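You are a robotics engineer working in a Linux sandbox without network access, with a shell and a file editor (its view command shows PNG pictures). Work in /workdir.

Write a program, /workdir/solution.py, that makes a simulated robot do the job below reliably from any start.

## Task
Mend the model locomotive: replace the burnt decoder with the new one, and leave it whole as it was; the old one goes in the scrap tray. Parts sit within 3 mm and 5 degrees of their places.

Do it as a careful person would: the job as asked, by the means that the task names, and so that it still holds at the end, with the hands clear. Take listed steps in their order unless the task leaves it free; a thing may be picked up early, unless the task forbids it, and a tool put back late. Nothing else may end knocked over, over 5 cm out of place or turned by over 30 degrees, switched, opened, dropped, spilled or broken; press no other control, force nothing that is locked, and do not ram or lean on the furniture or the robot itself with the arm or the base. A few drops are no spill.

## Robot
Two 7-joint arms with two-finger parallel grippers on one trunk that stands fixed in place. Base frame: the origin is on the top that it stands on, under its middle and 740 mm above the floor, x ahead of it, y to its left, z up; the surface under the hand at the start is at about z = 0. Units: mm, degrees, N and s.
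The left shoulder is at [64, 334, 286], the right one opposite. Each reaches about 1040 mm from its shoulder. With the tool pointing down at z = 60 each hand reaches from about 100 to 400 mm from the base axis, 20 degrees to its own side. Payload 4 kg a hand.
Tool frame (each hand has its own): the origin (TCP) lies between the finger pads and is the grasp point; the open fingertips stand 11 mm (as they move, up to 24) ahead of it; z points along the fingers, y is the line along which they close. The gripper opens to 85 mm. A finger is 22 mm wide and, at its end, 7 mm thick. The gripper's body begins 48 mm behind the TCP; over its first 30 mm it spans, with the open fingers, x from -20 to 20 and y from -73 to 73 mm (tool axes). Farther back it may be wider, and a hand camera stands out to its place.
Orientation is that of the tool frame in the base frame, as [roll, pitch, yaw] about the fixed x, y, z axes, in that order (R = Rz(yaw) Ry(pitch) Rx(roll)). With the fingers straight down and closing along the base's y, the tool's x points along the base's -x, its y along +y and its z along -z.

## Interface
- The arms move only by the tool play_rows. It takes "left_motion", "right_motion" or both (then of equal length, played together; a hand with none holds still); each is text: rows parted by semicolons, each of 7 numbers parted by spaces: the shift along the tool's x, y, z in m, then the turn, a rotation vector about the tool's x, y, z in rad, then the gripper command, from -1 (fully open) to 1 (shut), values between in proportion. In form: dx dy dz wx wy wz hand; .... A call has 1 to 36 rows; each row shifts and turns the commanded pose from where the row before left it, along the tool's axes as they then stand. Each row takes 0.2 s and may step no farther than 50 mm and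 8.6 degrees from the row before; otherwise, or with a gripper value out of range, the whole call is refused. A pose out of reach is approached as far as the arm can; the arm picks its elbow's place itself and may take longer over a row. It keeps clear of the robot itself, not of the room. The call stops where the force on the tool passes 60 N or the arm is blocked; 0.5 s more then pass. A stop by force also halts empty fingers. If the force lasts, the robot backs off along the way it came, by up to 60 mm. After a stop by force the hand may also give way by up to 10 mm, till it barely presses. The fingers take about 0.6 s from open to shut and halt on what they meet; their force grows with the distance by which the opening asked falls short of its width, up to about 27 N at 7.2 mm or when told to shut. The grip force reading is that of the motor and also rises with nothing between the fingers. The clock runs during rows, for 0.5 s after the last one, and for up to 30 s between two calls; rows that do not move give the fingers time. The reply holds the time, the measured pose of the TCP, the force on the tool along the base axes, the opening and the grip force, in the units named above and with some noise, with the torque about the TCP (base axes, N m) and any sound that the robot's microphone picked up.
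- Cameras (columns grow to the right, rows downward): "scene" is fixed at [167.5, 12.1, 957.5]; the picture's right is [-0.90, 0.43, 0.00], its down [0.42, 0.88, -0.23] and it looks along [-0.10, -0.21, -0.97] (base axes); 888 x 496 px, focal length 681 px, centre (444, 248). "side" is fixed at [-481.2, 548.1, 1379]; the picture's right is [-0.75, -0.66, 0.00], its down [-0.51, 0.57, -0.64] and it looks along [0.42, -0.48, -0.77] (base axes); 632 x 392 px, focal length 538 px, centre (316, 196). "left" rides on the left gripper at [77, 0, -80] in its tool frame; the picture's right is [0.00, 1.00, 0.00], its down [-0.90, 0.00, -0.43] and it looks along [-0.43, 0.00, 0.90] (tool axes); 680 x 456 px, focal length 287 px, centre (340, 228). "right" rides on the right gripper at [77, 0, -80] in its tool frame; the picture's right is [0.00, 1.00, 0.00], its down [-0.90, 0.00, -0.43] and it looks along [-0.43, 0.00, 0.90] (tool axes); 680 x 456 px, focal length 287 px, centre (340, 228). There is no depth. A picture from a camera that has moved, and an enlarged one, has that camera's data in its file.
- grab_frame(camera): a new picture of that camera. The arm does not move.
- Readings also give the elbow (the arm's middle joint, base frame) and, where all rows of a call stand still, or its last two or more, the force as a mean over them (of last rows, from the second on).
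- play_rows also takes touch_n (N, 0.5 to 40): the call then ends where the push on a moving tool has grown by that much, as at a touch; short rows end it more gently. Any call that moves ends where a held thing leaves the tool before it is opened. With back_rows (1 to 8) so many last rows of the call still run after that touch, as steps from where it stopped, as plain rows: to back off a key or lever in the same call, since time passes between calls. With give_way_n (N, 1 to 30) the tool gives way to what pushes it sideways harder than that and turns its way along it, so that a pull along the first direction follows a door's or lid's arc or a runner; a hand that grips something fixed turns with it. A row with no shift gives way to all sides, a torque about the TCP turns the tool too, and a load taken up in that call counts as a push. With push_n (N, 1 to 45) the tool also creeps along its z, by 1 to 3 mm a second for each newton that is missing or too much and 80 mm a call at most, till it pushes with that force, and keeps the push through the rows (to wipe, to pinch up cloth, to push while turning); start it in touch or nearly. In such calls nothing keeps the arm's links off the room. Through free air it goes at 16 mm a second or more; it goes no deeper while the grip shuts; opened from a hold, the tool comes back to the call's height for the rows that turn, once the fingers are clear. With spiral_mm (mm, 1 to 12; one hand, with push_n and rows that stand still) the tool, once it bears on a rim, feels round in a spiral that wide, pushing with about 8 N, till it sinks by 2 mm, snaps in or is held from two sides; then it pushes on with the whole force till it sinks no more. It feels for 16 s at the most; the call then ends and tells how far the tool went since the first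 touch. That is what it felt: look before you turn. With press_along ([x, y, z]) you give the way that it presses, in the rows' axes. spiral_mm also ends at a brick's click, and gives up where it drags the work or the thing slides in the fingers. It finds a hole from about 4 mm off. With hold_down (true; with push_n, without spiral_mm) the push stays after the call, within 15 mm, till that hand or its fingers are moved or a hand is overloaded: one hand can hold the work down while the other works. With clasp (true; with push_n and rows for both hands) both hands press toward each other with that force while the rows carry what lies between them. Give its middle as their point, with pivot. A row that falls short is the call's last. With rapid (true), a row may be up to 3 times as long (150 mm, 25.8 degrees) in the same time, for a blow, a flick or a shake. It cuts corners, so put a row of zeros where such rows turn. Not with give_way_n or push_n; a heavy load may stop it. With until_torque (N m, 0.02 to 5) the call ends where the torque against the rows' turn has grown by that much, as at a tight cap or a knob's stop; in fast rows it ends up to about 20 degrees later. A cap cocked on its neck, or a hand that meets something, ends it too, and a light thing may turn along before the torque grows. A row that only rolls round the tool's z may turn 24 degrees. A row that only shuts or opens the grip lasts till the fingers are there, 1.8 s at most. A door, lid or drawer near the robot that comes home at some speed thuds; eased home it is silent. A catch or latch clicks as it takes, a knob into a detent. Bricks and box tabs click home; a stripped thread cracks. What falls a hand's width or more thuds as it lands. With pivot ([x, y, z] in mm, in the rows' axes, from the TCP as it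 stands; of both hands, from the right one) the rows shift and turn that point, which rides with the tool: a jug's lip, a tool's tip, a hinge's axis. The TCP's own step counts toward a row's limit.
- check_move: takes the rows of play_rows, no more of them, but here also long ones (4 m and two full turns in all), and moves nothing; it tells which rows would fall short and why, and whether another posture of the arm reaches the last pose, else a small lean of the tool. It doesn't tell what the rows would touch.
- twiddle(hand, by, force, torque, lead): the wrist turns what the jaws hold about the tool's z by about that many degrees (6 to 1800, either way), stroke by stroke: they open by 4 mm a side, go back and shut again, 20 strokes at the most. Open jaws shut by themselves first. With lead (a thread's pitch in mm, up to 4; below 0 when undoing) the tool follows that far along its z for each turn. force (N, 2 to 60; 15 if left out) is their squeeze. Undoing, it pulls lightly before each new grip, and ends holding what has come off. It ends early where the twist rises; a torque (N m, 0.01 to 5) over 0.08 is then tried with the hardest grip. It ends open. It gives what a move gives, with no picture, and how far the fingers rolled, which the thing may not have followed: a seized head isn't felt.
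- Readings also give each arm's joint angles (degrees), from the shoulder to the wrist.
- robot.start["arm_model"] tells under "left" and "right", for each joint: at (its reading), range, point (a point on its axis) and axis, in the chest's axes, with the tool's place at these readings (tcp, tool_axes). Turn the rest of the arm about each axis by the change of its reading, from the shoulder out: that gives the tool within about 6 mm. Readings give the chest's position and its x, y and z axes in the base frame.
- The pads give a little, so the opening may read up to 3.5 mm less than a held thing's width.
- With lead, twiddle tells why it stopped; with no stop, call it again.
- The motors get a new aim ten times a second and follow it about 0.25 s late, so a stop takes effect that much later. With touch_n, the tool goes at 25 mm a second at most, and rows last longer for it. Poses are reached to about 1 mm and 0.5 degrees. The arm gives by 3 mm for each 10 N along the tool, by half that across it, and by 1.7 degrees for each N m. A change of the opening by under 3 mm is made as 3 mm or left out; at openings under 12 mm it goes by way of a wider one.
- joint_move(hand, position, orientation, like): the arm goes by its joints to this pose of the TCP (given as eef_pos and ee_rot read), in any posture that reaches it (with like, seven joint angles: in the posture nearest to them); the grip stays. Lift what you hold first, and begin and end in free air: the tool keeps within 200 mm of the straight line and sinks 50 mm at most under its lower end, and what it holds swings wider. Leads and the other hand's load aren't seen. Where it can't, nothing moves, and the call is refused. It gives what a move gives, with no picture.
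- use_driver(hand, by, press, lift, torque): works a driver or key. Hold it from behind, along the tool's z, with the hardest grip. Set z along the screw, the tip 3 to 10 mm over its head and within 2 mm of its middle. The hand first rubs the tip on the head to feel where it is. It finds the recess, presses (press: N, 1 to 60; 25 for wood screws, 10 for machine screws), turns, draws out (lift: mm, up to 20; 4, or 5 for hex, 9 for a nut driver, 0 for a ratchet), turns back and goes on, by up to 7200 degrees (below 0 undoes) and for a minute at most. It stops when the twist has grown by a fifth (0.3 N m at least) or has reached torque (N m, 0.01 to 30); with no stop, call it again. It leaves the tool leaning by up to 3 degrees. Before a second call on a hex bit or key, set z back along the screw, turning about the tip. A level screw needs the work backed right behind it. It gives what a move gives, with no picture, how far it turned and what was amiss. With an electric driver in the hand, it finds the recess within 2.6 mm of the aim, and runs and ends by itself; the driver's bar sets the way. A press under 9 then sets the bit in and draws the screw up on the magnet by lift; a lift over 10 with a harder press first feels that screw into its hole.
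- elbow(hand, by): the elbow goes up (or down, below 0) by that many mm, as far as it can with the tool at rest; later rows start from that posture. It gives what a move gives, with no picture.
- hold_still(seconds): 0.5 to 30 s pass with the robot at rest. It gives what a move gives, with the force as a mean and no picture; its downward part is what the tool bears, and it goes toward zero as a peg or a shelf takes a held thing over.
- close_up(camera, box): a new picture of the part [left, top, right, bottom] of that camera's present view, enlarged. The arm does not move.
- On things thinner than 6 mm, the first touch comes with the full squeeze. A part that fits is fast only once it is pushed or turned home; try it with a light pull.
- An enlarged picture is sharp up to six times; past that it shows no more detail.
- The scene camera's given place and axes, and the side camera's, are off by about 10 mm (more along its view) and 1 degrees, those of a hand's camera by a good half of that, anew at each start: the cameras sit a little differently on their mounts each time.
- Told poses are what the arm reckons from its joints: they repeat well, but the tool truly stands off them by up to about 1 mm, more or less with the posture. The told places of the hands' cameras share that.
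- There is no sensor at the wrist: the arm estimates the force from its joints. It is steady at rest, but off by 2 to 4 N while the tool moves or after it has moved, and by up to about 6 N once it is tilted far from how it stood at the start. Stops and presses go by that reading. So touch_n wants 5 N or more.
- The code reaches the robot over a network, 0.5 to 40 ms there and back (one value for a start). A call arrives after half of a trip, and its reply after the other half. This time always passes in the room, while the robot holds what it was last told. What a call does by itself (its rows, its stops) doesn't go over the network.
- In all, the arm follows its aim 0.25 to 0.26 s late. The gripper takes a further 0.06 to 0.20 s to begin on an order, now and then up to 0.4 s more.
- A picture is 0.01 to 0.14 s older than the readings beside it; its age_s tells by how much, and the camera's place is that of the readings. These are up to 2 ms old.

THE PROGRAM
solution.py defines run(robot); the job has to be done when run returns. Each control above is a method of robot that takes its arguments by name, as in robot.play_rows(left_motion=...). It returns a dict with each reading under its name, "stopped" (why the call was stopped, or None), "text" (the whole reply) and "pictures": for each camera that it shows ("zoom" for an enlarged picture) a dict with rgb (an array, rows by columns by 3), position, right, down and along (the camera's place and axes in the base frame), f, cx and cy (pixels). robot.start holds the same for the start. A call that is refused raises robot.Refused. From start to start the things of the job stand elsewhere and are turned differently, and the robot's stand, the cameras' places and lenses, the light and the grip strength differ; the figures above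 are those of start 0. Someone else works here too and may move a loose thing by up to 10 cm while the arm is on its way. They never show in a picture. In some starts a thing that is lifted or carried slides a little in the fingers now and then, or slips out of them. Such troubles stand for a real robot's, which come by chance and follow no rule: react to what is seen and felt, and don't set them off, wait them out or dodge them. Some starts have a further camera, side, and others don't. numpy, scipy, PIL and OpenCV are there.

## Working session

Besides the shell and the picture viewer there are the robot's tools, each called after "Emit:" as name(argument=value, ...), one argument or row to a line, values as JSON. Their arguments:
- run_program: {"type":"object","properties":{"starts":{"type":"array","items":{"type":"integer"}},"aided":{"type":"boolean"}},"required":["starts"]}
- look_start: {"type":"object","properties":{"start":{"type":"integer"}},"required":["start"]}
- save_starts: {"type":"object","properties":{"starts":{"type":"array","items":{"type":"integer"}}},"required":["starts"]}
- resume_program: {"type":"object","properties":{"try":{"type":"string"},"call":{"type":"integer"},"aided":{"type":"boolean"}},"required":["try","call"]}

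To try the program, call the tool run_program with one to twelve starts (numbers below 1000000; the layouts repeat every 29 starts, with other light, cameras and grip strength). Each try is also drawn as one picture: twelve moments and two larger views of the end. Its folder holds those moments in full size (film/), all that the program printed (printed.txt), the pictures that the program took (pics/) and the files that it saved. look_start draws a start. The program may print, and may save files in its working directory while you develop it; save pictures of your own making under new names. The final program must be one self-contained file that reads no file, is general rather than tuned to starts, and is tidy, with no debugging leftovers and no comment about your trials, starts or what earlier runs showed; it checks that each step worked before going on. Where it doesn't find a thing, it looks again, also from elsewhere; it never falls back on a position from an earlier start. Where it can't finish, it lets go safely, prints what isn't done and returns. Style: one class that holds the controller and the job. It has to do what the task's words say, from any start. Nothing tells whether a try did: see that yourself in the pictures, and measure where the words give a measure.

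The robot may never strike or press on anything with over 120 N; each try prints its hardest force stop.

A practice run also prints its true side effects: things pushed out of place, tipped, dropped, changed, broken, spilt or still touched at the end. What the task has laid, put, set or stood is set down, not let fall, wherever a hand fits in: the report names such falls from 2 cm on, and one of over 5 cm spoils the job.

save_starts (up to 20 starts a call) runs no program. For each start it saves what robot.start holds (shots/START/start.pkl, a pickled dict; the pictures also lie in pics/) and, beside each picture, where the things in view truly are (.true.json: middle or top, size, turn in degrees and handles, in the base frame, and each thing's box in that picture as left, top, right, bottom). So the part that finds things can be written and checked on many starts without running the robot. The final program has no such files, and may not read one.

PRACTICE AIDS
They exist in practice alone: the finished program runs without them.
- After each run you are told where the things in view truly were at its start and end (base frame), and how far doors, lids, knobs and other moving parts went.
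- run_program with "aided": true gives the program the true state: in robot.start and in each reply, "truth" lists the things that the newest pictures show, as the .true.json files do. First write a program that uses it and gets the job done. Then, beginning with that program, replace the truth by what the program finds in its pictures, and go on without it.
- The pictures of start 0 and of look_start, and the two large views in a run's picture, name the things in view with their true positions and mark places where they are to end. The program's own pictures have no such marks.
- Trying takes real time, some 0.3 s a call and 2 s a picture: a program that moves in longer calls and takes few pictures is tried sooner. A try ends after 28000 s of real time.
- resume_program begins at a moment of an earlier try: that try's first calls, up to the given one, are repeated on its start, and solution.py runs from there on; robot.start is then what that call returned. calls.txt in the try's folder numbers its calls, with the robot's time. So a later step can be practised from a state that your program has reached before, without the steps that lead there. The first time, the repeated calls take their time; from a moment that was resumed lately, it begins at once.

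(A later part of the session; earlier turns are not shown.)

View /workdir/v/t.png

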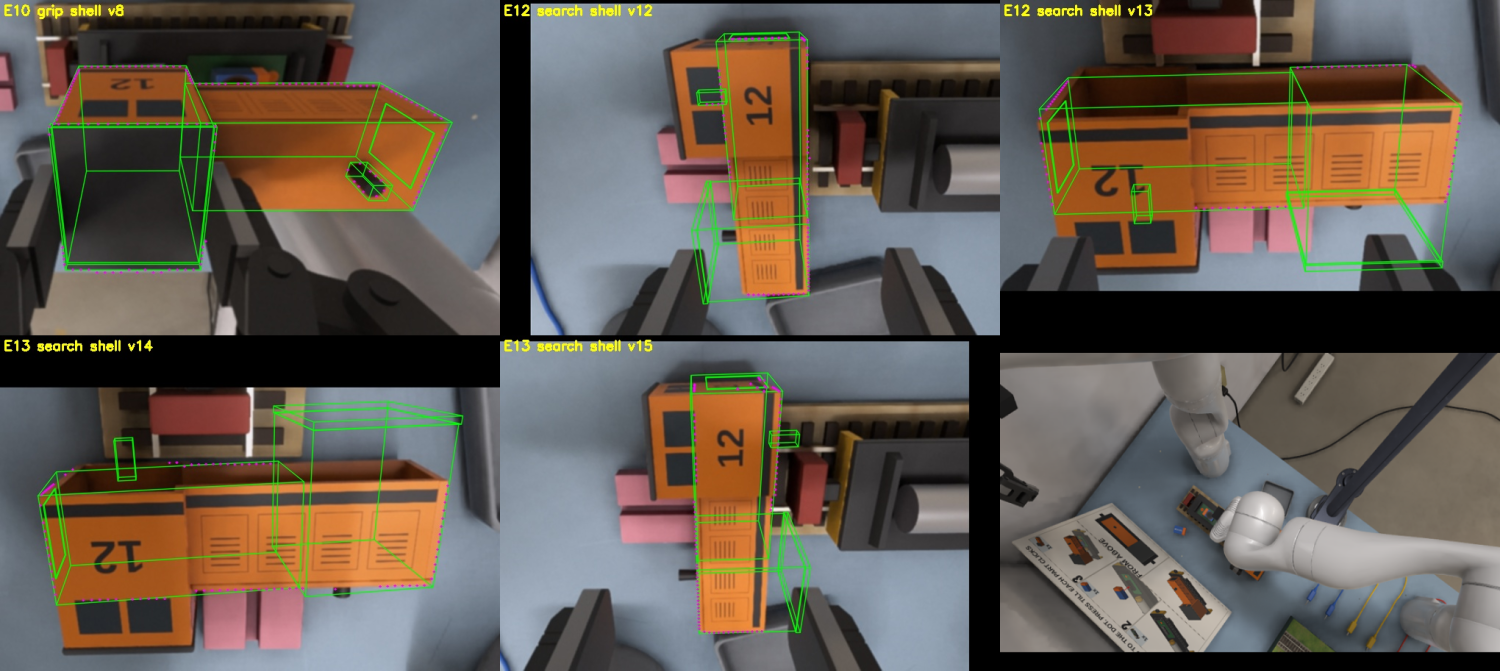

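```bash
cd /workdir && wc -l sol.py && sed -n 1,420p sol.py
```

```text
1136 sol.py
"""Mends the model locomotive: shell off, burnt decoder into the scrap tray, new decoder in, shell on again.

The left arm does the work and finds everything with its hand camera, by fitting box models of the things to the
pictures. Poses are 4 x 4 matrices in the base frame; units are mm, degrees and N.
"""
from functools import cache
from itertools import product
from types import SimpleNamespace as Bag

import cv2
import numpy as np
from numpy.linalg import inv, norm
from scipy.spatial.transform import Rotation

UP = np.array([0., 0., 1.])


# Geometry

def unit(v):
    return v / (norm(v, axis=-1, keepdims=True) + 1e-12)


def wrap(angle):
    return (angle + 180) % 360 - 180


def turn(axes, degrees):
    return Rotation.from_euler(axes, degrees, degrees=True).as_matrix()


def pose(position=(0, 0, 0), rotation=np.eye(3)):
    T = np.eye(4)
    T[:3, :3], T[:3, 3] = rotation, position
    return T


def facing(heading, lean=0):
    """The tool pointing down, its camera side toward heading, and leaning to that side."""
    return turn('ZYX', [heading, lean, 180])


def apply(T, points):
    return np.asarray(points, float) @ T[:3, :3].T + T[:3, 3]


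def raised(T, height):
    return pose(height * UP) @ T


def level(T, height):
    return pose([*T[:2, 3], height], turn('z', np.degrees(np.arctan2(T[1, 0], T[0, 0]))))


def nudged(T, step, axes=np.eye(3)):
    """T shifted (mm) and turned (degrees) about its own origin, along the given axes."""
    rotation = Rotation.from_rotvec(axes @ step[3:], degrees=True).as_matrix()
    return pose(T[:3, 3] + axes @ step[:3], rotation @ T[:3, :3])


def apart(a, b):
    """Distance and angle between two poses."""
    return norm(a[:3, 3] - b[:3, 3]), np.degrees(Rotation.from_matrix(a[:3, :3].T @ b[:3, :3]).magnitude())


def slant(direction):
    """Angle between a unit vector and straight up."""
    return np.degrees(np.arccos(np.clip(direction[2], -1, 1)))


def boxes(*ranges):
    return np.array([np.transpose(r) for r in ranges], float)


def column(x, y, radius, top):
    return [[(x - a * radius, x + a * radius), (y - b * radius, y + b * radius), (0, top)] for a, b in ((1, .4), (.72, .72), (.4, 1))]


def corners(some_boxes):
    return np.array([point for box in some_boxes for point in product(*box.T)])


def box_distance(some_boxes, points):
    """Distance from each point to the nearest box; below 0 inside."""
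    out = abs(points[:, None] - some_boxes.mean(1)) - (some_boxes[:, 1] - some_boxes[:, 0]) / 2
    return (norm(out.clip(0), axis=2) + out.max(2).clip(max=0)).min(1)


def ray_hits(some_boxes, T, eye, rays):
    """How far each ray goes to each of the boxes, whose frame has the pose T; infinite where it misses."""
    ends = (some_boxes - (eye - T[:3, 3]) @ T[:3, :3]) / ((rays @ T[:3, :3])[:, None, None] + 1e-12)
    near, far = ends.min(2).max(2), ends.max(2).min(2)
    return np.where((near <= far) & (near > 0), near, np.inf)


def project(view, T, points):
    """Pixels and depths of points whose frame has the pose T in the camera's."""
    local = apply(T, points)
    depth = np.maximum(local[..., 2], 1)
    return view.centre + view.f * local[..., :2] / depth[..., None], depth


def sample(image, pixels):
    return cv2.remap(image, pixels.astype(np.float32), None, cv2.INTER_LINEAR, borderMode=cv2.BORDER_REPLICATE)


# The things and the hand

def model(parts, mark, rests, creased=()):
    """A thing made of boxes (colour, x range, y range, z range, edge radius; a flat disc has None for it).

    mark is the part by whose colour it is spotted, rests the ways in which it may lie (roll, pitch). The model
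    lists points along all edges, each with the normals of the two faces that meet there.
    """
    solid = boxes(*[part[1:4] for part in parts])
    spacing = max(1, np.ptp(solid[0], axis=0).max() / 30)
    rows = []
    for index, (box, (*_, radius)) in enumerate(zip(solid, parts)):
        middle, size = box.mean(0), box[1] - box[0]
        if radius is None:
            spokes = [turn('z', angle)[:, 0] for angle in range(0, 360, 10)]
            rows += [[*middle + size * (spoke + UP) / 2, *UP, *spoke, 0, index] for spoke in spokes]
            continue
        for axis, a, b in product(range(3), (-1, 1), (-1, 1)):
            along, first, second = np.roll(np.eye(3), -axis, 0) * [[1], [a], [b]]
            length = max(0, size[axis] - 2 * radius - 1)
            count = int(length / spacing) + 1
            for place in length * ((np.arange(count) + .5) / count - .5):
                rows.append([*middle + size * (first + second) / 2 + place * along, *first, *second, radius, index])
    rows = np.array(rows)
    return Bag(colours=[part[0] for part in parts], boxes=solid, corners=corners(solid), mark=mark, creased=creased,
               discs=[index for index, part in enumerate(parts) if part[4] is None],
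               rests=[turn('xy', rest) for rest in rests], points=rows[:, :3], first=rows[:, 3:6],
               second=rows[:, 6:9], radius=rows[:, 9:10], part=rows[:, 10].astype(int))


# Shell and chassis share one frame: the middle of the deck, x toward the nose. A decoder's x points to its orange end.
DECK = 51
SOCKET = pose([20.1, 0, 13.35])
HOMES = {'shell': pose([-.5, 0, 0]), 'new decoder': SOCKET, 'burnt decoder': SOCKET}
DECODER_PARTS = [('blue', (-14.9, 8), (-8.9, 8.9), (-2.8, 9.9), 0), ('orange', (8, 14.95), (-9, 9), (-2.9, 10.5), 1),
                 ('gold', (-11, 1), (-1.5, 1.5), (-10, -2.8), .5), ('gold', (6.2, 11.6), (-1.5, 1.5), (-10, -2.8), .5)]
DECODER_RESTS = [(0, 0), (90, 0), (-90, 0), (180, 0), (0, 90), (0, -90), (42, 0), (-42, 0)]
MODELS = {
    'shell': model([('orange', (-19.5, 65.15), (-19, 19), (0, 37.5), 1.5),
                    ('orange', (-65.3, -19.5), (-27, 27), (0, 54.6), 1),
                    ('grey', (-65.65, -19.2), (-27.9, 27.9), (54.6, 57), .5),
                    ('grey', (35.2, 41.3), (-3.05, 3.05), (37.5, 50.7), 2),
                    ('grey', (65.15, 65.45), (-12.2, 12.2), (7, 32.8), 0)], 0, [(0, 0), (90, 0), (-90, 0)]),
    'chassis': model([('green', (-8, 52), (-14, 14), (1.7, 1.9), 0),
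                      ('orange', (41, 49), (-4, 4), (1.9, 2.4), None)], 0, [(0, 0)]),
    'tray': model([('grey', (-41.3, 41.3), (-36.3, 36.3), (0, 21), 1)], 0, [(0, 0)]),
    'new decoder': model(DECODER_PARTS, 1, DECODER_RESTS, ('blue', 'orange')),
    'burnt decoder': model(DECODER_PARTS + [('sooty', (-11.8, 5), (-8.4, 8.4), (9.9, 10), None)], 1, DECODER_RESTS, ('blue', 'orange')),
}
SOLIDS = {name: thing.boxes for name, thing in MODELS.items()} | {
    'chassis': boxes([(-116, 116), (-38, 38), (-51, -40)], [(-108, 108), (-28, 28), (-40, -36)],
                     [(-116, 116), (-19, 19), (-40, -32)], [(-97, 97), (-18, 18), (-32, -7)],
                     [(-76, 76), (-28, 28), (-32, 0)], [(-8, 52), (-14, 14), (0, 2)], [(5, 34), (-4.5, 4.5), (0, 10)],
                     [(-50, -20), (-11, 11), (0, 22)], [(-20, -9), (-8, 8), (0, 20)],
                     [(57, 63), (-16, 16), (0, 8)], [(-63, -57), (-24, 24), (0, 8)]),
    'tray': boxes([(-42, 42), (-37, 37), (0, 4)], [(-43, -38), (-38, 38), (0, 22)], [(38, 43), (-38, 38), (0, 22)],
                  [(-43, 43), (-38, -33), (0, 22)], [(-43, 43), (33, 38), (0, 22)]),
    'pad': boxes([(-30, 30), (-22, 22), (0, 12)]),
    'leaflet': boxes([(0, 100), (-212, 212), (0, 297)]),
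    'robot': boxes(*column(0, 0, 47, 105), *column(-35, 0, 30, 900), *column(60, -330, 46, 600), *column(60, 330, 46, 340)),
}
LEAFLET_SLOPE = pose(rotation=turn('y', 26.8))

# Where the fingers may take a thing: (spot, how far the tips reach past it, heading, width, cost).
DECODER_HOLDS = [((0, 0, 3.5), 5, 0, 18, 0), ((0, 0, 3.5), 5, 90, 30, 2)]
HOLDS = {'new decoder': DECODER_HOLDS, 'burnt decoder': DECODER_HOLDS,
         'shell': [((3, 0, 19), 13, 0, 38, 0), ((50, 0, 22), 10, 0, 38, 12),
                   ((-42, 0, 42), 10, 0, 55, 10), ((-42.4, 0, 51.5), 7, 90, 46, 12)]}

# What flat things look like from above: patches of (colour, height, x range, y range, weight), and yaws to try.
TEMPLATES = {
    'tray': ([('grey', 14, (-42, 42), (-37, 37), 2.9), ('grey', 14, (-52, 52), (-47, 47), -2.9)], range(0, 180, 3)),
    'pad': ([('pink', 10, (-30, 30), (-22, 22), 2.1), ('pink', 10, (-40, 40), (-32, 32), -2.1)], range(0, 180, 2)),
    'leaflet': ([('paper', 2, (1, 7), (-210, 210), .6), ('table', 0, (-7, -1), (-210, 210), .6),
                 ('paper', 2, (1, 7), (214, 240), -.1), ('paper', 2, (1, 7), (-240, -214), -.1)], range(-45, 46)),
}

# Colours by their red-blue (a) and green (b) shares, once the picture is balanced on the table.
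TABLE_COLOUR = np.array([.29, .337, .374])
COLOURS = {
    'orange': lambda a, b: (a > .19) & (b < .1 * a) & (b > -.55 * a),
    'gold': lambda a, b: (a > .15) & (b > .33 * a) & (b < 2 * a),
    'blue': lambda a, b: (a < -.06) & (b < .02) & (a + 2 * b < -.15) & (b > a),
    'green': lambda a, b: (b > .06) & (b > 2 * abs(a + .02)),
    'pink': lambda a, b: (a > .04) & (b < -.08) & (b < -1.1 * a),
    'grey': lambda a, b: (abs(a + .03) < .032) & (abs(b) < .04),
    'sooty': lambda a, b: (abs(a - .06) < .12) & (abs(b) < .06),
    'paper': lambda a, b: (abs(a - .035) < .04) & (abs(b) < .06),
    'table': lambda a, b: (abs(a + .095) < .033) & (abs(b - .015) < .035),
}
DULL = ('grey', 'sooty')

# The table in front of the robot in cells, and the places from which the left hand overlooks it.
CELL = 2
GRID = np.stack(np.meshgrid(np.arange(-40, 540, CELL), np.arange(-540, 180, CELL)), -1).astype(float)
OVERLOOKS = [pose(place, facing(heading, lean)) for place, heading, lean in [
    ((200, -150, 400), 180, 0), ((170, -150, 380), 270, 0), ((170, -100, 380), 360, 0), ((130, -130, 330), 200, -10),
    ((200, -270, 300), 250, 0), ((220, 0, 330), 330, -10), ((200, -240, 300), 360, 0)]]
HUB = (180, -140)
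RELEASE = 7
RIGHT_REST = pose((330, -450, 460), facing(180))


def finger_length(width):
    """How far the fingertips stand ahead of the TCP at this opening."""
    return .92 * np.sqrt(57.15 ** 2 - (width / 2 - 4.9) ** 2) - 28.6


def finger_boxes(width):
    """What the fingers may hide from the hand camera."""
    half, tip = width / 2, finger_length(width)
    one = boxes([(-11.5, 11.5), (half - .3, half + 7.5), (tip - 38, tip + .5)],
                [(-14, 14), (half + 6, half + 16), (tip - 55, tip - 11)], [(-20, 20), (half, 73), (-80, tip - 37)])
    return np.concatenate([one, np.sort(one * [1, -1, 1], axis=1)])


def hand_spheres(width):
    """The hand, its camera and the wrist as spheres (x, y, z, radius) in the tool frame."""
    half, tip = width / 2, finger_length(width)
    finger = [(x, half + y, tip - z, 0) for x, y, z in product(np.linspace(-11, 11, 7), (0, 7.5), (0, 5, 12, 20, 30))]
    finger += [(x, half + y, tip - z, r) for x in (-7, 7) for y, z, r in ((7, 17, 7), (10, 30, 8), (10, 46, 13), (26, 52, 10))]
    finger += [(x, y, z, 14) for x in (-7, 7) for y, z in ((55 + width / 14, -63 - width / 4), (45 + width / 5, -50), (20, -62))]
    body = [(0, 0, z, 50) for z in range(-98, -340, -30)] + [(77, 0, -85, 30), (50, 0, -100, 30), (45, 0, -185, 50)]
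    return np.concatenate([finger, np.multiply(finger, [1, -1, 1, 1]), body])


@cache
def fitting_grasps(name):
    """All ways in which the hand fits round the thing. A grasp's grip is the pose of the thing in the tool frame."""
    grasps = []
    for (spot, depth, heading, width, cost), flip, lean in product(HOLDS[name], (0, 180), range(-180, 180, 10)):
        rotation, spheres = facing(heading + flip, lean), hand_spheres(width + 4)
        tool = pose(spot - rotation[:, 2] * (finger_length(width) - depth), rotation)
        if np.min(box_distance(SOLIDS[name], apply(tool, spheres[:, :3])) - spheres[:, 3]) > .8:
            grasps.append(Bag(grip=inv(tool), spot=spot, width=width, cost=cost, central=cost < 5))
    return grasps


def tilt_in_hand(grasp):
    return slant(-grasp.grip[:3, 2])


def resting(thing, rotation, spot, floor):
    """The pose of a thing that lies so turned on a floor of that height."""
    return pose([*spot[:2], floor - (thing.corners @ rotation[2]).min()], rotation)


class Mender:
    """The controller and the job. A step that goes wrong raises RuntimeError and is begun again from a fresh look."""

    def __init__(self, robot):
        self.robot = robot
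        self.reading = robot.start
        self.aim = {hand: self.tool(hand) for hand in ('left', 'right')}
        self.opening = {'left': 85, 'right': 85}
        self.shoulder = np.array(robot.start['arm_model']['left']['point'][0][:2])
        self.sounds = ''
        self.camera_in_tool = inv(self.tool()) @ self.told_camera(robot.start['pictures']['left'])
        self.mount_error = np.zeros(6)
        self.balance = None
        self.overviews = []
        self.places = {'robot': np.eye(4)}
        self.clutter = {}
        self.held = None
        self.mishaps = []

    # Moving

    def tool(self, hand='left'):
        return pose(self.reading[hand + '_eef_pos'], turn('xyz', self.reading[hand + '_ee_rot']))

    def width(self):
        return self.reading['left_gripper_width']

    def twist(self, T):
        """The heading, counted from the middle of the left wrist's range, and the heading of that middle."""
        middle = np.degrees(np.arctan2(*(T[:2, 3] - self.shoulder)[::-1])) - 5
        return wrap(np.degrees(np.arctan2(T[1, 1], T[0, 1])) + 90 - middle), middle

    def glide(self, start, goal, step, angle):
        """Poses on the straight way to the goal, turning the way round that the wrist allows."""
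        first, last = sum(self.twist(start)), sum(self.twist(goal))
        begin = turn('z', -first) @ start[:3, :3]
        tilt = Rotation.from_matrix(begin.T @ turn('z', -last) @ goal[:3, :3]).as_rotvec(degrees=True)
        count = int(max(apart(start, goal)[0] / step, (abs(last - first) + norm(tilt)) / angle)) + 1
        return [pose(start[:3, 3] + share * (goal - start)[:3, 3], turn('z', first + share * (last - first)) @ begin
                     @ Rotation.from_rotvec(share * tilt, degrees=True).as_matrix())
                for share in np.arange(1, count + 1) / count]

    def rows(self, poses, hand='left'):
        steps = [inv(a) @ b for a, b in zip([self.aim[hand]] + poses, poses)]
        return '; '.join(' '.join('%.7f' % value for value in (
            *step[:3, 3] / 1000, *Rotation.from_matrix(step[:3, :3]).as_rotvec(), 1 - self.opening[hand] / 42.5))
            for step in steps)

    def play(self, poses, hand='left', **options):
        """Takes the hand through the poses. Tells whether a touch that was asked for ended that early."""
        for first in range(0, len(poses), 36):
            batch = poses[first:first + 36]
            self.reading = self.robot.play_rows(**{hand + '_motion': self.rows(batch, hand)}, **options)
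            self.aim[hand] = batch[-1]
            text, stopped = self.reading['text'], self.reading['stopped']
            self.sounds += ' '.join(line for line in text.split('\n') if 'heard' in line)
            distance, angle = apart(self.tool(hand), batch[-1])
            held_up = 'out of reach' in text or (not options and (distance > 6 or angle > 2.5))
            if stopped or held_up or 'spiral_mm' in options:
                self.aim[hand] = self.tool(hand)
                if 'as much as was asked' in text or 'spiral_mm' in options:
                    return True
                if 'left the tool' not in text:
                    self.mishaps.append(poses[-1])
                raise RuntimeError(stopped or 'the arm fell short of its aim')
        return False

    def move(self, *stops, step=40, angle=8, still=0, hand='left', **options):
        poses = [self.aim[hand]]
        for stop in stops:
            if max(apart(poses[-1], stop)) > .01:
                poses += self.glide(poses[-1], stop, step, angle)
        return self.play(poses[1:] + poses[-1:] * still, hand, **options)

    def settle(self, goal):
        """Brings the tool to a goal close by, in free air, correcting for the friction in the joints."""
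        self.move(goal, step=5, angle=2, still=1)
        for _ in range(3):
            miss = (goal - self.tool())[:3, 3]
            if norm(miss * [1, 1, .5]) < .7:
                break
            self.move(pose(.6 * miss) @ self.aim['left'], still=1)

    def set_jaws(self, opening):
        if opening != self.opening['left']:
            self.opening['left'] = opening
            self.play([self.aim['left']])

    # Keeping clear

    def distance(self, points, skip=()):
        """How far each point is from the table, the known things and the clutter."""
        gaps = [box_distance(SOLIDS[name], apply(inv(place), points)) for name, place in self.places.items() if name not in skip]
        cells = (points[None, :, :2] - GRID[0, 0]) / CELL
        gaps += [np.maximum(sample(gap, cells)[0], points[:, 2] - height) for height, gap in self.clutter.items()]
        return np.min([points[:, 2]] + gaps, axis=0)

    def clearance(self, T, width, skip=()):
        spheres = hand_spheres(width)
        return np.min(self.distance(apply(T, spheres[:, :3]), skip) - spheres[:, 3])

    def in_sight(self, name, point, tool):
        """Whether nothing else stands between the camera of a hand at that pose and a point on the thing."""
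        return self.distance(np.linspace(point, (tool @ self.camera_in_tool)[:3, 3], 30)[2:], {name}).min() > 3

    def route(self, start, goal):
        """Up, across and down to the goal, no higher than it takes to keep clear even if the load sags.

        Where the hand would swing against the robot itself, it goes by way of the hub and makes its turn there.
        """
        spheres = hand_spheres(self.width())

        def own_gap(T):
            return np.min(box_distance(SOLIDS['robot'], apply(T, spheres[:, :3])) - spheres[:, 3])

        def clear(T):
            if self.held:
                points = apply(T @ self.held.grip, MODELS[self.held.name].points[::7])
                if self.distance(points - np.ptp(points[:, 2]).clip(max=60) / 2 * UP).min() < 12:
                    return False
            return self.clearance(T, self.width(), {'robot'}) > 12 and own_gap(T) > least

        for height, detour in product(range(90, 420, 15), (False, True)):
            first, last = (raised(T, max(0, height - T[2, 3])) for T in (start, goal))
            least = min(0, own_gap(first), own_gap(last)) - 1
            way = [first] + [pose([*HUB, T[2, 3]], T[:3, :3]) for T in (first, last) if detour] + [last]
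            if clear(first) and clear(last) and all(clear(T) for a, b in zip(way, way[1:]) for T in self.glide(a, b, 15, 10)):
                return way + [goal]
        raise RuntimeError('there is no clear way')

    def reaches(self, *stops):
        """Whether the arm can go to these poses in turn."""
        if any(abs(self.twist(stop)[0]) > 168 for stop in stops):
            return False
        poses = [self.aim['left']]
        try:
            for stop in stops:
                for corner in self.route(poses[-1], stop):
                    poses += self.glide(poses[-1], corner, 300, 70)
            return 'every row is in reach' in self.robot.check_move(left_motion=self.rows(poses[1:]))['text']
        except (RuntimeError, self.robot.Refused):
            return False

    def travel(self, goal):
        self.move(*self.route(self.aim['left'], goal), step=25 if self.held else 40, angle=6 if self.held else 8, still=2)

    # Pictures

    @staticmethod
    def told_camera(picture):
        return pose(picture['position'], np.transpose([picture[axis] for axis in ('right', 'down', 'along')]))

    def camera(self, view, error=None):
        return view.told @ nudged(np.eye(4), self.mount_error if error is None else error)

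    def view(self, picture):
        screens = {'fingers': (self.tool(), finger_boxes(self.width()))}
        if self.held:
            screens[self.held.name] = (self.tool() @ self.held.grip, MODELS[self.held.name].boxes + [[-1], [1]])
        return Bag(rgb=cv2.GaussianBlur(picture['rgb'].astype(np.float32), (0, 0), 1), f=picture['f'],
                   centre=np.array([picture['cx'], picture['cy']]) - .5, size=np.array(picture['rgb'].shape[1::-1]),
                   told=self.told_camera(picture), screens=screens, masks={})

    def look(self, points=None, margin=6):
        """A picture from the left hand, enlarged round the points if some are given."""
        if points is not None:
            whole = self.view(self.robot.start['pictures']['left'])
```

```bash
cd /workdir && sed -n 420,800p sol.py
```

```text
            whole = self.view(self.robot.start['pictures']['left'])
            whole.told = self.tool() @ self.camera_in_tool
            pixels, depth = project(whole, inv(self.camera(whole)), points)
            zoom = np.min(whole.size / (np.ptp(pixels, axis=0) + 2 * margin * whole.f / depth.mean()))
            if zoom > 1.05:
                half = whole.size / min(zoom, 5) / 2
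                middle = np.clip((pixels.min(0) + pixels.max(0)) / 2, half, whole.size - half)
                box = [int(round(value)) for value in (*middle - half, *middle + half)]
                return self.view(self.robot.close_up(camera='left', box=box)['pictures']['zoom'])
        return self.view(self.robot.grab_frame(camera='left')['pictures']['left'])

    def balance_colours(self, view):
        """Takes the commonest colour on the table near the robot for the table's, and so learns the colour cast."""
        ground = np.insert(GRID[70:300:2, 40:150:2], 2, 0, axis=2)
        colours = sample(view.rgb, project(view, inv(self.camera(view)), ground)[0]).reshape(-1, 3) + 1
        colours /= colours.sum(1, keepdims=True)
        commonest = max(colours[::20], key=lambda colour: np.sum(norm(colours - colour, axis=1) < .012))
        self.balance = np.float32(TABLE_COLOUR / colours[norm(colours - commonest, axis=1) < .015].mean(0))

    def mask(self, view, colour):
        if colour not in view.masks:
            red, green, blue = np.moveaxis(view.rgb * self.balance, -1, 0)
            total = red + green + blue + 10
            view.masks[colour] = np.float32(COLOURS[colour]((red - blue) / total, (2 * green - red - blue) / total))
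        return view.masks[colour]

    def render(self, thing, T, view, pixels):
        """Which part of the thing each pixel shows: -1 for none, -2 where the hand is in the way or the picture ends."""
        camera = self.camera(view)
        eye, rays = camera[:3, 3], np.c_[(pixels - view.centre) / view.f, np.ones(len(pixels))] @ camera[:3, :3].T
        reach = ray_hits(thing.boxes, T, eye, rays)
        for index in thing.discs:
            low, high = thing.boxes[index, :, :2]
            hits = apply(inv(T), eye + rays * reach[:, [index]].clip(max=1e4))[:, :2]
            reach[norm((2 * hits - low - high) / (high - low), axis=1) > 1, index] = np.inf
        part = np.where(np.isfinite(reach.min(1)), reach.argmin(1), -1)
        for name, (place, solid) in view.screens.items():
            if MODELS.get(name) is not thing:
                part[ray_hits(solid, place, eye, rays).min(1) < reach.min(1)] = -2
        part[np.any((pixels < 3) | (pixels > view.size - 4), axis=1)] = -2
        return part

    def likeness(self, thing, T, views, count=22):
        """Overlap (0 to 1) of the thing's colours at that pose with those in the two views that show it best."""
        scores = []
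        for view in views:
            outline = project(view, inv(self.camera(view)) @ T, thing.corners)[0].clip(0, view.size)
            spread = (np.arange(count ** 2)[:, None] * [.7548777, .5698403] % 1 - .5) * 1.4 + .5
            pixels = outline.min(0) + np.ptp(outline, axis=0) * spread
            part = self.render(thing, T, view, pixels)
            shown = np.array(thing.colours + ['', ''])[part]
            both = either = 0
            for colour in set(thing.colours):
                counts = shown == colour if colour in DULL else (part > -2) & ~np.isin(shown, DULL)
                seen = (sample(self.mask(view, colour), pixels[None])[0] > .5) & counts
                weight = 2 if colour in ('orange', 'gold') else 1
                both += weight * np.sum(seen & (shown == colour))
                either += weight * np.sum(seen | (shown == colour))
            scores.append(both / (either + count / 2))
        return np.mean(sorted(scores)[-2:])

    def climb(self, thing, T, views, steps, axes=np.eye(3)):
        """Improves the likeness by ever smaller steps (mm and degrees) along the axes."""
        best = self.likeness(thing, T, views, 36)
        for scale in (1, .5, .25):
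            for _ in range(8):
                before = best
                for step in [sign * scale * row for row in np.diag(steps) if row.any() for sign in (1, -1)]:
                    trial = nudged(T, step, axes)
                    score = self.likeness(thing, trial, views, 36)
                    if score > best + .002:
                        best, T = score, trial
                if best == before:
                    break
        return T

    def match_edges(self, thing, T, view, reach):
        """Pairs the thing's outline, colour borders and creases with the edges in the picture that lie within reach (mm)."""
        local = inv(self.camera(view)) @ T
        sight = inv(local)[:3, 3] - thing.points
        front = [np.sum(normal * sight, 1) > 0 for normal in (thing.first, thing.second)]
        tangent, corner = np.cross(thing.first, thing.second), thing.first + thing.second
        outward = unit(np.cross(tangent, sight))
        outward *= np.sign(np.sum(outward * corner, 1))[:, None]
        inner, outer = (self.render(thing, T, view, project(view, local, thing.points + s * outward)[0]) for s in (-.7, .7))
        names = np.array(thing.colours + ['', ''])
        own = (inner == thing.part) | ((outer == thing.part) & front[0] & front[1])
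        crease = front[0] & front[1] & (inner == outer) & np.isin(names[inner], thing.creased)
        keep = np.flatnonzero(own & (front[0] | front[1]) & (np.minimum(inner, outer) > -2) & (crease | (names[inner] != names[outer])))
        if len(keep) < 5:
            return None
        points = (thing.points + (front[0] ^ front[1])[:, None] * thing.radius * (outward - corner))[keep]
        pixels, depth = project(view, local, points)
        along = unit(project(view, local, points + tangent[keep])[0] - pixels)
        across = along[:, ::-1] * [1, -1]
        across *= np.sign(np.sum(across * (project(view, local, points + outward[keep])[0] - pixels), 1))[:, None]
        scale = np.median(depth) / view.f
        span = int(max(2, reach / scale)) + 5
        steps = np.arange(-span, span + 1)

        def profile(image):
            lines = pixels[:, None] + steps[:, None] * across[:, None]
            return sum(sample(image, lines + s * along[:, None]) for s in (-2, 0, 2)) / 3

        inside = sum((1. * (names[inner] == colour) - (names[outer] == colour))[keep, None] * profile(self.mask(view, colour))
                     for colour in set(thing.colours))
        border = cv2.filter2D(inside, -1, np.array([[1, 1, 1, 0, 0, 0, -1, -1, -1]]) / 3).clip(0, 1)
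        for colour in thing.creased:
            solid = cv2.dilate(profile(self.mask(view, colour)), np.ones((1, 7)))
            border = np.where((crease & (names[inner] == colour))[keep, None], solid, border)
        slope = norm(np.gradient(profile(view.rgb), axis=1), axis=2)
        rows = np.arange(len(keep))
        best = np.argmax(np.sqrt(slope) * border * (1 - .3 * abs(steps) / span) * (abs(steps) <= span - 4), axis=1)
        found = (border[rows, best] > .4) & (slope[rows, best] > 1.5)
        best = best.clip(3, 2 * span - 3)
        for _ in range(2):
            best += np.argmax([slope[rows, best + d] for d in (-1, 0, 1)], axis=0) - 1
        before, peak, after = (slope[rows, best + d] for d in (-1, 0, 1))
        shift = steps[best] + np.clip((before - after) / (2 * np.minimum(before + after - 2 * peak, -1e-6)), -.5, .5)
        return Bag(view=view, points=points[found], across=across[found], scale=scale, sought=len(keep),
                   pixels=(pixels + shift[:, None] * across)[found]) if found.any() else None

    def fit(self, thing, prior, slack, views, axes=np.eye(3), reaches=(3, 1.5, .8, .5), calibrate=False):
        """Refines a pose on the edges in the views; gives it with the share of the edges that then lie on the model.

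        slack is how far the prior may be off, along and about the axes. With calibrate the error in the camera's
        mounting is found along with it.
        """
        free = 12 if calibrate else 6
        slack, x = np.r_[slack, 5, 5, 8, .6, .6, .6][:free], np.r_[np.zeros(6), self.mount_error]
        for reach in reaches:
            matches = [m for m in (self.match_edges(thing, nudged(prior, x[:6], axes), v, reach) for v in views) if m]
            if not matches:
                return prior, 0
            noise = np.concatenate([np.full(len(m.points), np.hypot(.1, .7 * m.scale)) for m in matches])
            weight = np.concatenate([np.full(len(m.points), 50 / max(m.sought, 50)) for m in matches]) / noise ** 2

            def misses(x):
                T = nudged(prior, x[:6], axes)
                gaps = [project(m.view, inv(self.camera(m.view, x[6:])) @ T, m.points)[0] - m.pixels for m in matches]
                return np.concatenate([m.scale * np.sum(m.across * gap, 1) for m, gap in zip(matches, gaps)])

            for tolerance in (.6, .4, .25, .15):
                miss = misses(x)
                slopes = np.array([(misses(x + d) - miss) / .01 for d in .01 * np.eye(12)[:free]])
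                trust = weight / (1 + (miss / (noise + tolerance * reach)) ** 2) ** 2
                x[:free] -= np.linalg.solve(slopes * trust @ slopes.T + np.diag(slack ** -2),
                                            slopes * trust @ miss + x[:free] / slack ** 2)
            self.mount_error = x[6:].copy()
        return nudged(prior, x[:6], axes), np.sum(abs(misses(x)) < 3 * noise) / sum(m.sought for m in matches)

    # Finding things

    def ground_map(self, views, colour, height):
        """For each view and table cell whether that colour shows there at that height; NaN where it can't be seen."""
        layers = []
        for view in views:
            pixels = project(view, inv(self.camera(view)), np.insert(GRID, 2, height, axis=2))[0]
            visible = np.pad(np.ones(view.size[::-1] - 2, np.float32), 1)
            for place, box in [(place, box) for place, solid in view.screens.values() for box in solid]:
                outline = project(view, inv(self.camera(view)) @ place, corners([box]))[0]
                cv2.fillConvexPoly(visible, cv2.convexHull(np.int32(outline.clip(-5000, 5000))), 0)
            layers.append(np.where(sample(visible, pixels) > .5, sample(self.mask(view, colour), pixels), np.nan))
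        return np.array(layers)

    def find_flat(self, name, views):
        """Finds a thing that always stands on the table by its template; tells whether it did."""
        patches, yaws = TEMPLATES[name]
        maps = {}
        for colour, height, *_ in patches:
            layers = self.ground_map(views, colour, height)
            maps[colour] = np.float32((np.nansum(layers, 0) + .004) / (np.isfinite(layers).sum(0) + .01))
        size = int(max(norm(np.abs([xs, ys]).max(1)) for _, _, xs, ys, _ in patches) / CELL) + 2
        offsets = CELL * (np.stack(np.mgrid[-size:size + 1, -size:size + 1][::-1], -1))
        best, place = 0, None
        for yaw in yaws:
            local, score = offsets @ turn('z', yaw)[:2, :2], 0
            for colour, _, xs, ys, weight in patches:
                depth = np.minimum(local - [xs[0], ys[0]], [xs[1], ys[1]] - local).min(2)
                kernel = np.float32(np.clip(depth / CELL + .5, 0, 1))
                score += weight * cv2.filter2D(maps[colour], -1, kernel / kernel.sum(), borderType=cv2.BORDER_CONSTANT)
            cell = np.unravel_index(np.argmax(score), score.shape)
            if score[cell] > best:
                best, place = score[cell], pose([*GRID[cell], 0], turn('z', yaw))
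        if best > .55 and name == 'tray':
            place, best = max((self.fit_tray(place @ pose(rotation=turn('z', yaw)), views) for yaw in (0, 90)), key=lambda f: f[1])
            best += .15
        if best > .55:
            self.places[name] = place @ LEAFLET_SLOPE if name == 'leaflet' else place
        return best > .55

    def fit_tray(self, prior, views):
        place, share = self.fit(MODELS['tray'], prior, [4, 4, .3, .2, .2, 3], views, reaches=(5, 3, 1.5))
        return level(place, 0), share

    def spots(self, name, view):
        """Rays toward the patches in a picture that have the colour and size of the thing's mark."""
        thing, camera = MODELS[name], self.camera(view)
        size = np.prod(np.ptp(thing.boxes[thing.mark], axis=0).clip(5)) ** (1 / 3) * view.f / camera[2, 3]
        mask = self.mask(view, thing.colours[thing.mark])
        blob = cv2.GaussianBlur(mask, (0, 0), size / 2) - cv2.GaussianBlur(mask, (0, 0), size * 1.2)
        peaks = np.argwhere((blob > .08) & (blob >= cv2.dilate(blob, np.ones((2 * int(size) + 1,) * 2))))
        rays = unit(np.c_[(peaks[:, ::-1] - view.centre) / view.f, np.ones(len(peaks))] @ camera[:3, :3].T)
        wanted = rays[:, 2] < -.4
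        lookalikes = {'leaflet'} if name in ('shell', 'chassis') else {'leaflet', *HOMES} - {name}
        for other in lookalikes & set(self.places):
            wanted &= np.isinf(ray_hits(SOLIDS[other] + [[-2], [2]], self.places[other], camera[:3, 3], rays).min(1))
        return rays[wanted]

    def search(self, name, views):
        """The pose in which the thing best explains the views, with its likeness."""
        thing, guesses = MODELS[name], []
        mark = thing.boxes[thing.mark].mean(0)
        for view in views:
            eye = self.camera(view)[:3, 3]
            for ray, rest, floor in product(self.spots(name, view), thing.rests, (0, 12, DECK)):
                trials = []
                for yaw in range(0, 360, 24):
                    T = resting(thing, turn('z', yaw) @ rest, (0, 0), floor)
                    T[:3, 3] += eye + ray * (apply(T, mark) - eye)[2] / ray[2] - apply(T, mark)
                    trials.append(T)
                T = max(trials, key=lambda T: self.likeness(thing, T, [view], 14))
                if np.all((T[:2, 3] > GRID[0, 0]) & (T[:2, 3] < GRID[-1, -1])):
                    guesses.append(T)
        guesses = sorted(guesses, key=lambda T: -self.likeness(thing, T, views))[:6]
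        if name in self.places:
            guesses.append(self.places[name])
        best, place = 0, None
        stride = np.ptp(thing.corners) / 12
        for T in guesses:
            T = self.climb(thing, T, views, [stride, stride, stride, 0, 0, 8])
            for _ in range(2):
                T, share = self.fit(thing, T, [4, 4, 4, 3, 3, 6], views, reaches=(stride, stride / 2, .8))
            score = self.likeness(thing, T, views, 40) + share / 3
            if score > best:
                best, place = score, T
        return place, self.likeness(thing, place, views) if best else 0

    def clear_view(self):
        if not self.held:
            self.set_jaws(54)

    def overlook(self, index):
        self.clear_view()
        self.travel(OVERLOOKS[index])
        self.overviews = self.overviews[-2:] + [self.look()]

    def spot(self, name, views):
        """Looks for a thing in pictures from afar; tells whether it shows."""
        if name in TEMPLATES:
            return self.find_flat(name, views)
        place, likeness = self.search(name, views)
        if likeness > .3:
            self.places[name] = place
        return likeness > .3

    def hunt(self, name):
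        """Looks over the table from one place after another till the thing shows."""
        for index in range(len(OVERLOOKS)):
            self.overlook(index)
            if index >= 2 and self.spot(name, self.overviews):
                return
        raise RuntimeError('the %s is nowhere to be seen' % name)

    def views_of(self, name, heights=(90, 140, 210), margin=20):
        """Pictures of where the thing should be, from two sides."""
        place, views, used = self.places[name], [], []
        points = apply(place, MODELS[name].corners)
        middle = np.r_[points.mean(0)[:2], points[:, 2].max()]
        now = sum(self.twist(self.aim['left']))
        inward = unit(OVERLOOKS[0][:3, 3] - middle) * [1, 1, 0]
        self.clear_view()
        for height, shift, swing in product(heights, (0, 80, 200), (0, 45, -45, 90, -90, 135, -135, 180)):
            T = pose(middle + height * UP + shift * inward, facing(now + swing))
            eye = (T @ self.camera_in_tool)[:3, 3]
            pixel = apply(inv(T @ self.camera_in_tool), middle)
            if (all(unit(eye - middle) @ other < .9 for other in used) and -.6 < pixel[1] / pixel[2] < .2
                    and abs(pixel[0] / pixel[2]) < .8 and self.strain(T) < .6 and self.clearance(T, 55) > 12
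                    and self.in_sight(name, middle + 4 * UP, T) and self.reaches(T)):
                self.travel(T)
                views.append(self.look(points, margin))
                used.append(unit(eye - middle))
                if len(views) == 2:
                    break
        return views

    def inspect(self, name):
        """Measures where the thing lies now, and looks for it anew if it has gone. Gives the pictures it used."""
        lost = name not in self.places
        for _ in range(5):
            if lost:
                self.hunt(name)
            views, expected = self.views_of(name), self.places[name]
            place, likeness = self.search(name, views)
            lost = likeness < .45
            if not lost:
                self.places[name] = place
                if apart(place, expected)[0] < 20:
                    return views
        raise RuntimeError('the %s could not be made out' % name)

    def track(self, name):
        """Corrects the place of a thing from a close picture; it must be nearly where it was."""
        thing, prior = MODELS[name], self.places[name]
        views = [self.look(apply(prior, thing.corners))]
        place, share = self.fit(thing, prior, [2, 2, .6, .5, .5, 1.5], views)
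        if share < .3 or self.likeness(thing, place, views) < .45:
            raise RuntimeError('the %s is not where it was' % name)
        self.places[name] = place

    def track_chassis(self, views):
        """Measures the chassis by its circuit board. It rolls on the rails, so it may have gone some way along them."""
        for again in (False, True):
            views = self.inspect('chassis') if again else views
            prior = level(self.places['chassis'], DECK)
            place, share = self.fit(MODELS['chassis'], prior, [3, 2, .5, .3, .3, 1], views, prior[:3, :3], (5, 3, 1.5, .8, .5))
            if share > .35:
                self.places['chassis'] = place
                return
        raise RuntimeError('the circuit board does not show clearly')

    def check_grip(self):
        """Measures how the load sits in the fingers, as it may have slid."""
        held, thing, tool = self.held, MODELS[self.held.name], self.tool()
        if abs(self.width() - held.width) > 4:
            raise RuntimeError('the %s has left the fingers' % held.name)
        prior, axes, size = tool @ held.grip, tool[:3, :3], np.ptp(thing.corners)
        views = [self.look(apply(prior, thing.corners), size / 3)]
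        fits = [self.fit(thing, prior, [1, 1, 1, .7, 1.5, .7], views, axes, (1.5, .8, .5))]
        if fits[0][1] < .85 or max(apart(fits[0][0], prior)) > 1.5:
            for sag, tilt in product((0, size / 6), (0, -12, 12, -25, 25)):
                T = nudged(raised(prior, -sag), [0, 0, 0, 0, tilt, 0], axes)
                T = self.climb(thing, T, views, [size / 12, 0, size / 12, 0, size / 20, 0], axes)
                T, _ = self.fit(thing, T, [5, 1, 5, .7, 8, .7], views, axes)
                fits.append(self.fit(thing, T, [5, 1, 5, .7, 8, .7], views, axes, (1.5, .8, .5)))
        scores = [self.likeness(thing, T, views, 40) + share - min(sum(apart(T, prior)) / 100, .1) for T, share in fits]
        if max(scores) < .8:
            raise RuntimeError('the %s does not sit in the fingers as it should' % held.name)
        held.grip = inv(tool) @ fits[np.argmax(scores)][0]

    def map_clutter(self):
        """Notes where the overviews show neither the table nor a known thing; wide patches count as tall."""
        layers = self.ground_map(self.overviews, 'table', 0)
        cells = np.insert(GRID[::2, ::2], 2, 0, axis=2)
        for layer, view in zip(layers, self.overviews):
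            eye = self.camera(view)[:3, 3]
            hits = [ray_hits(SOLIDS[name] + [[-10], [10]], place, eye, cells.reshape(-1, 3) - eye).min(1) for name, place in self.places.items()]
            layer[np.kron(np.isfinite(np.min(hits, axis=0)).reshape(cells.shape[:2]), np.ones((2, 2))) > 0] = np.nan
        unknown = np.uint8(np.isfinite(layers).any(0) & (np.nansum(layers, 0) < .5))
        for width, height in ((14, 18), (38, 75)):
            patches = cv2.morphologyEx(unknown, cv2.MORPH_OPEN, np.ones((width // CELL,) * 2))
            self.clutter[height] = CELL * cv2.distanceTransform(1 - patches, cv2.DIST_L2, 5)

    def table_places(self, name):
        """Poses for the thing on bare table, with costs that are low where it stands upright, with room and close by."""
        thing = MODELS[name]
        layers = np.uint8(self.ground_map(self.overviews, 'table', 0) > .5)
        bare = np.max([cv2.erode(cv2.medianBlur(layer, 3), np.ones((3, 3))) for layer in layers], axis=0)
        bare &= np.array([self.distance(np.insert(row, 2, 10, axis=1), {name}) > 9.9 for row in GRID])
        room = CELL * cv2.distanceTransform(np.pad(bare[1:-1, 1:-1], 1), cv2.DIST_L2, 5)
        spots = GRID[::4, ::4].reshape(-1, 2)
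        patches = spots // 64 @ [100, 1]
        remoteness = (norm(spots - HUB, axis=1) + norm(spots - self.shoulder, axis=1)) / 20
        if 'leaflet' in self.places:
            foot = apply(inv(self.places['leaflet']), np.insert(spots, 2, 0, axis=1))
            remoteness -= box_distance(SOLIDS['leaflet'], foot).clip(max=150) / 10
        choices = []
        for rest, yaw in product([rest for rest in thing.rests if slant(rest[:, 2]) < 100 and rest[2, 0] == 0], range(0, 360, 15)):
            rotation = turn('z', yaw) @ rest
            outline = spots[:, None] + (thing.points[::len(thing.points) // 80] @ rotation.T)[:, :2]
            gap = sample(room, (outline - GRID[0, 0]) / CELL).min(1)
            cost = remoteness - gap.clip(max=25) + slant(rest[:, 2]) / 12
            if name != 'new decoder' and 'new decoder' in self.places:
                cost += (80 - norm(outline - self.places['new decoder'][:2, 3], axis=2).min(1)).clip(0) / 3
            order = np.array([i for i in np.argsort(cost) if gap[i] >= 3], int)
            choices += [(cost[i], resting(thing, rotation, spots[i], 0)) for i in order[np.unique(patches[order], return_index=True)[1]]]
        return choices

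    def tray_places(self):
        """Poses for the burnt decoder in the tray, with costs that are low in the middle."""
        thing, tray = MODELS['burnt decoder'], self.places['tray']
```

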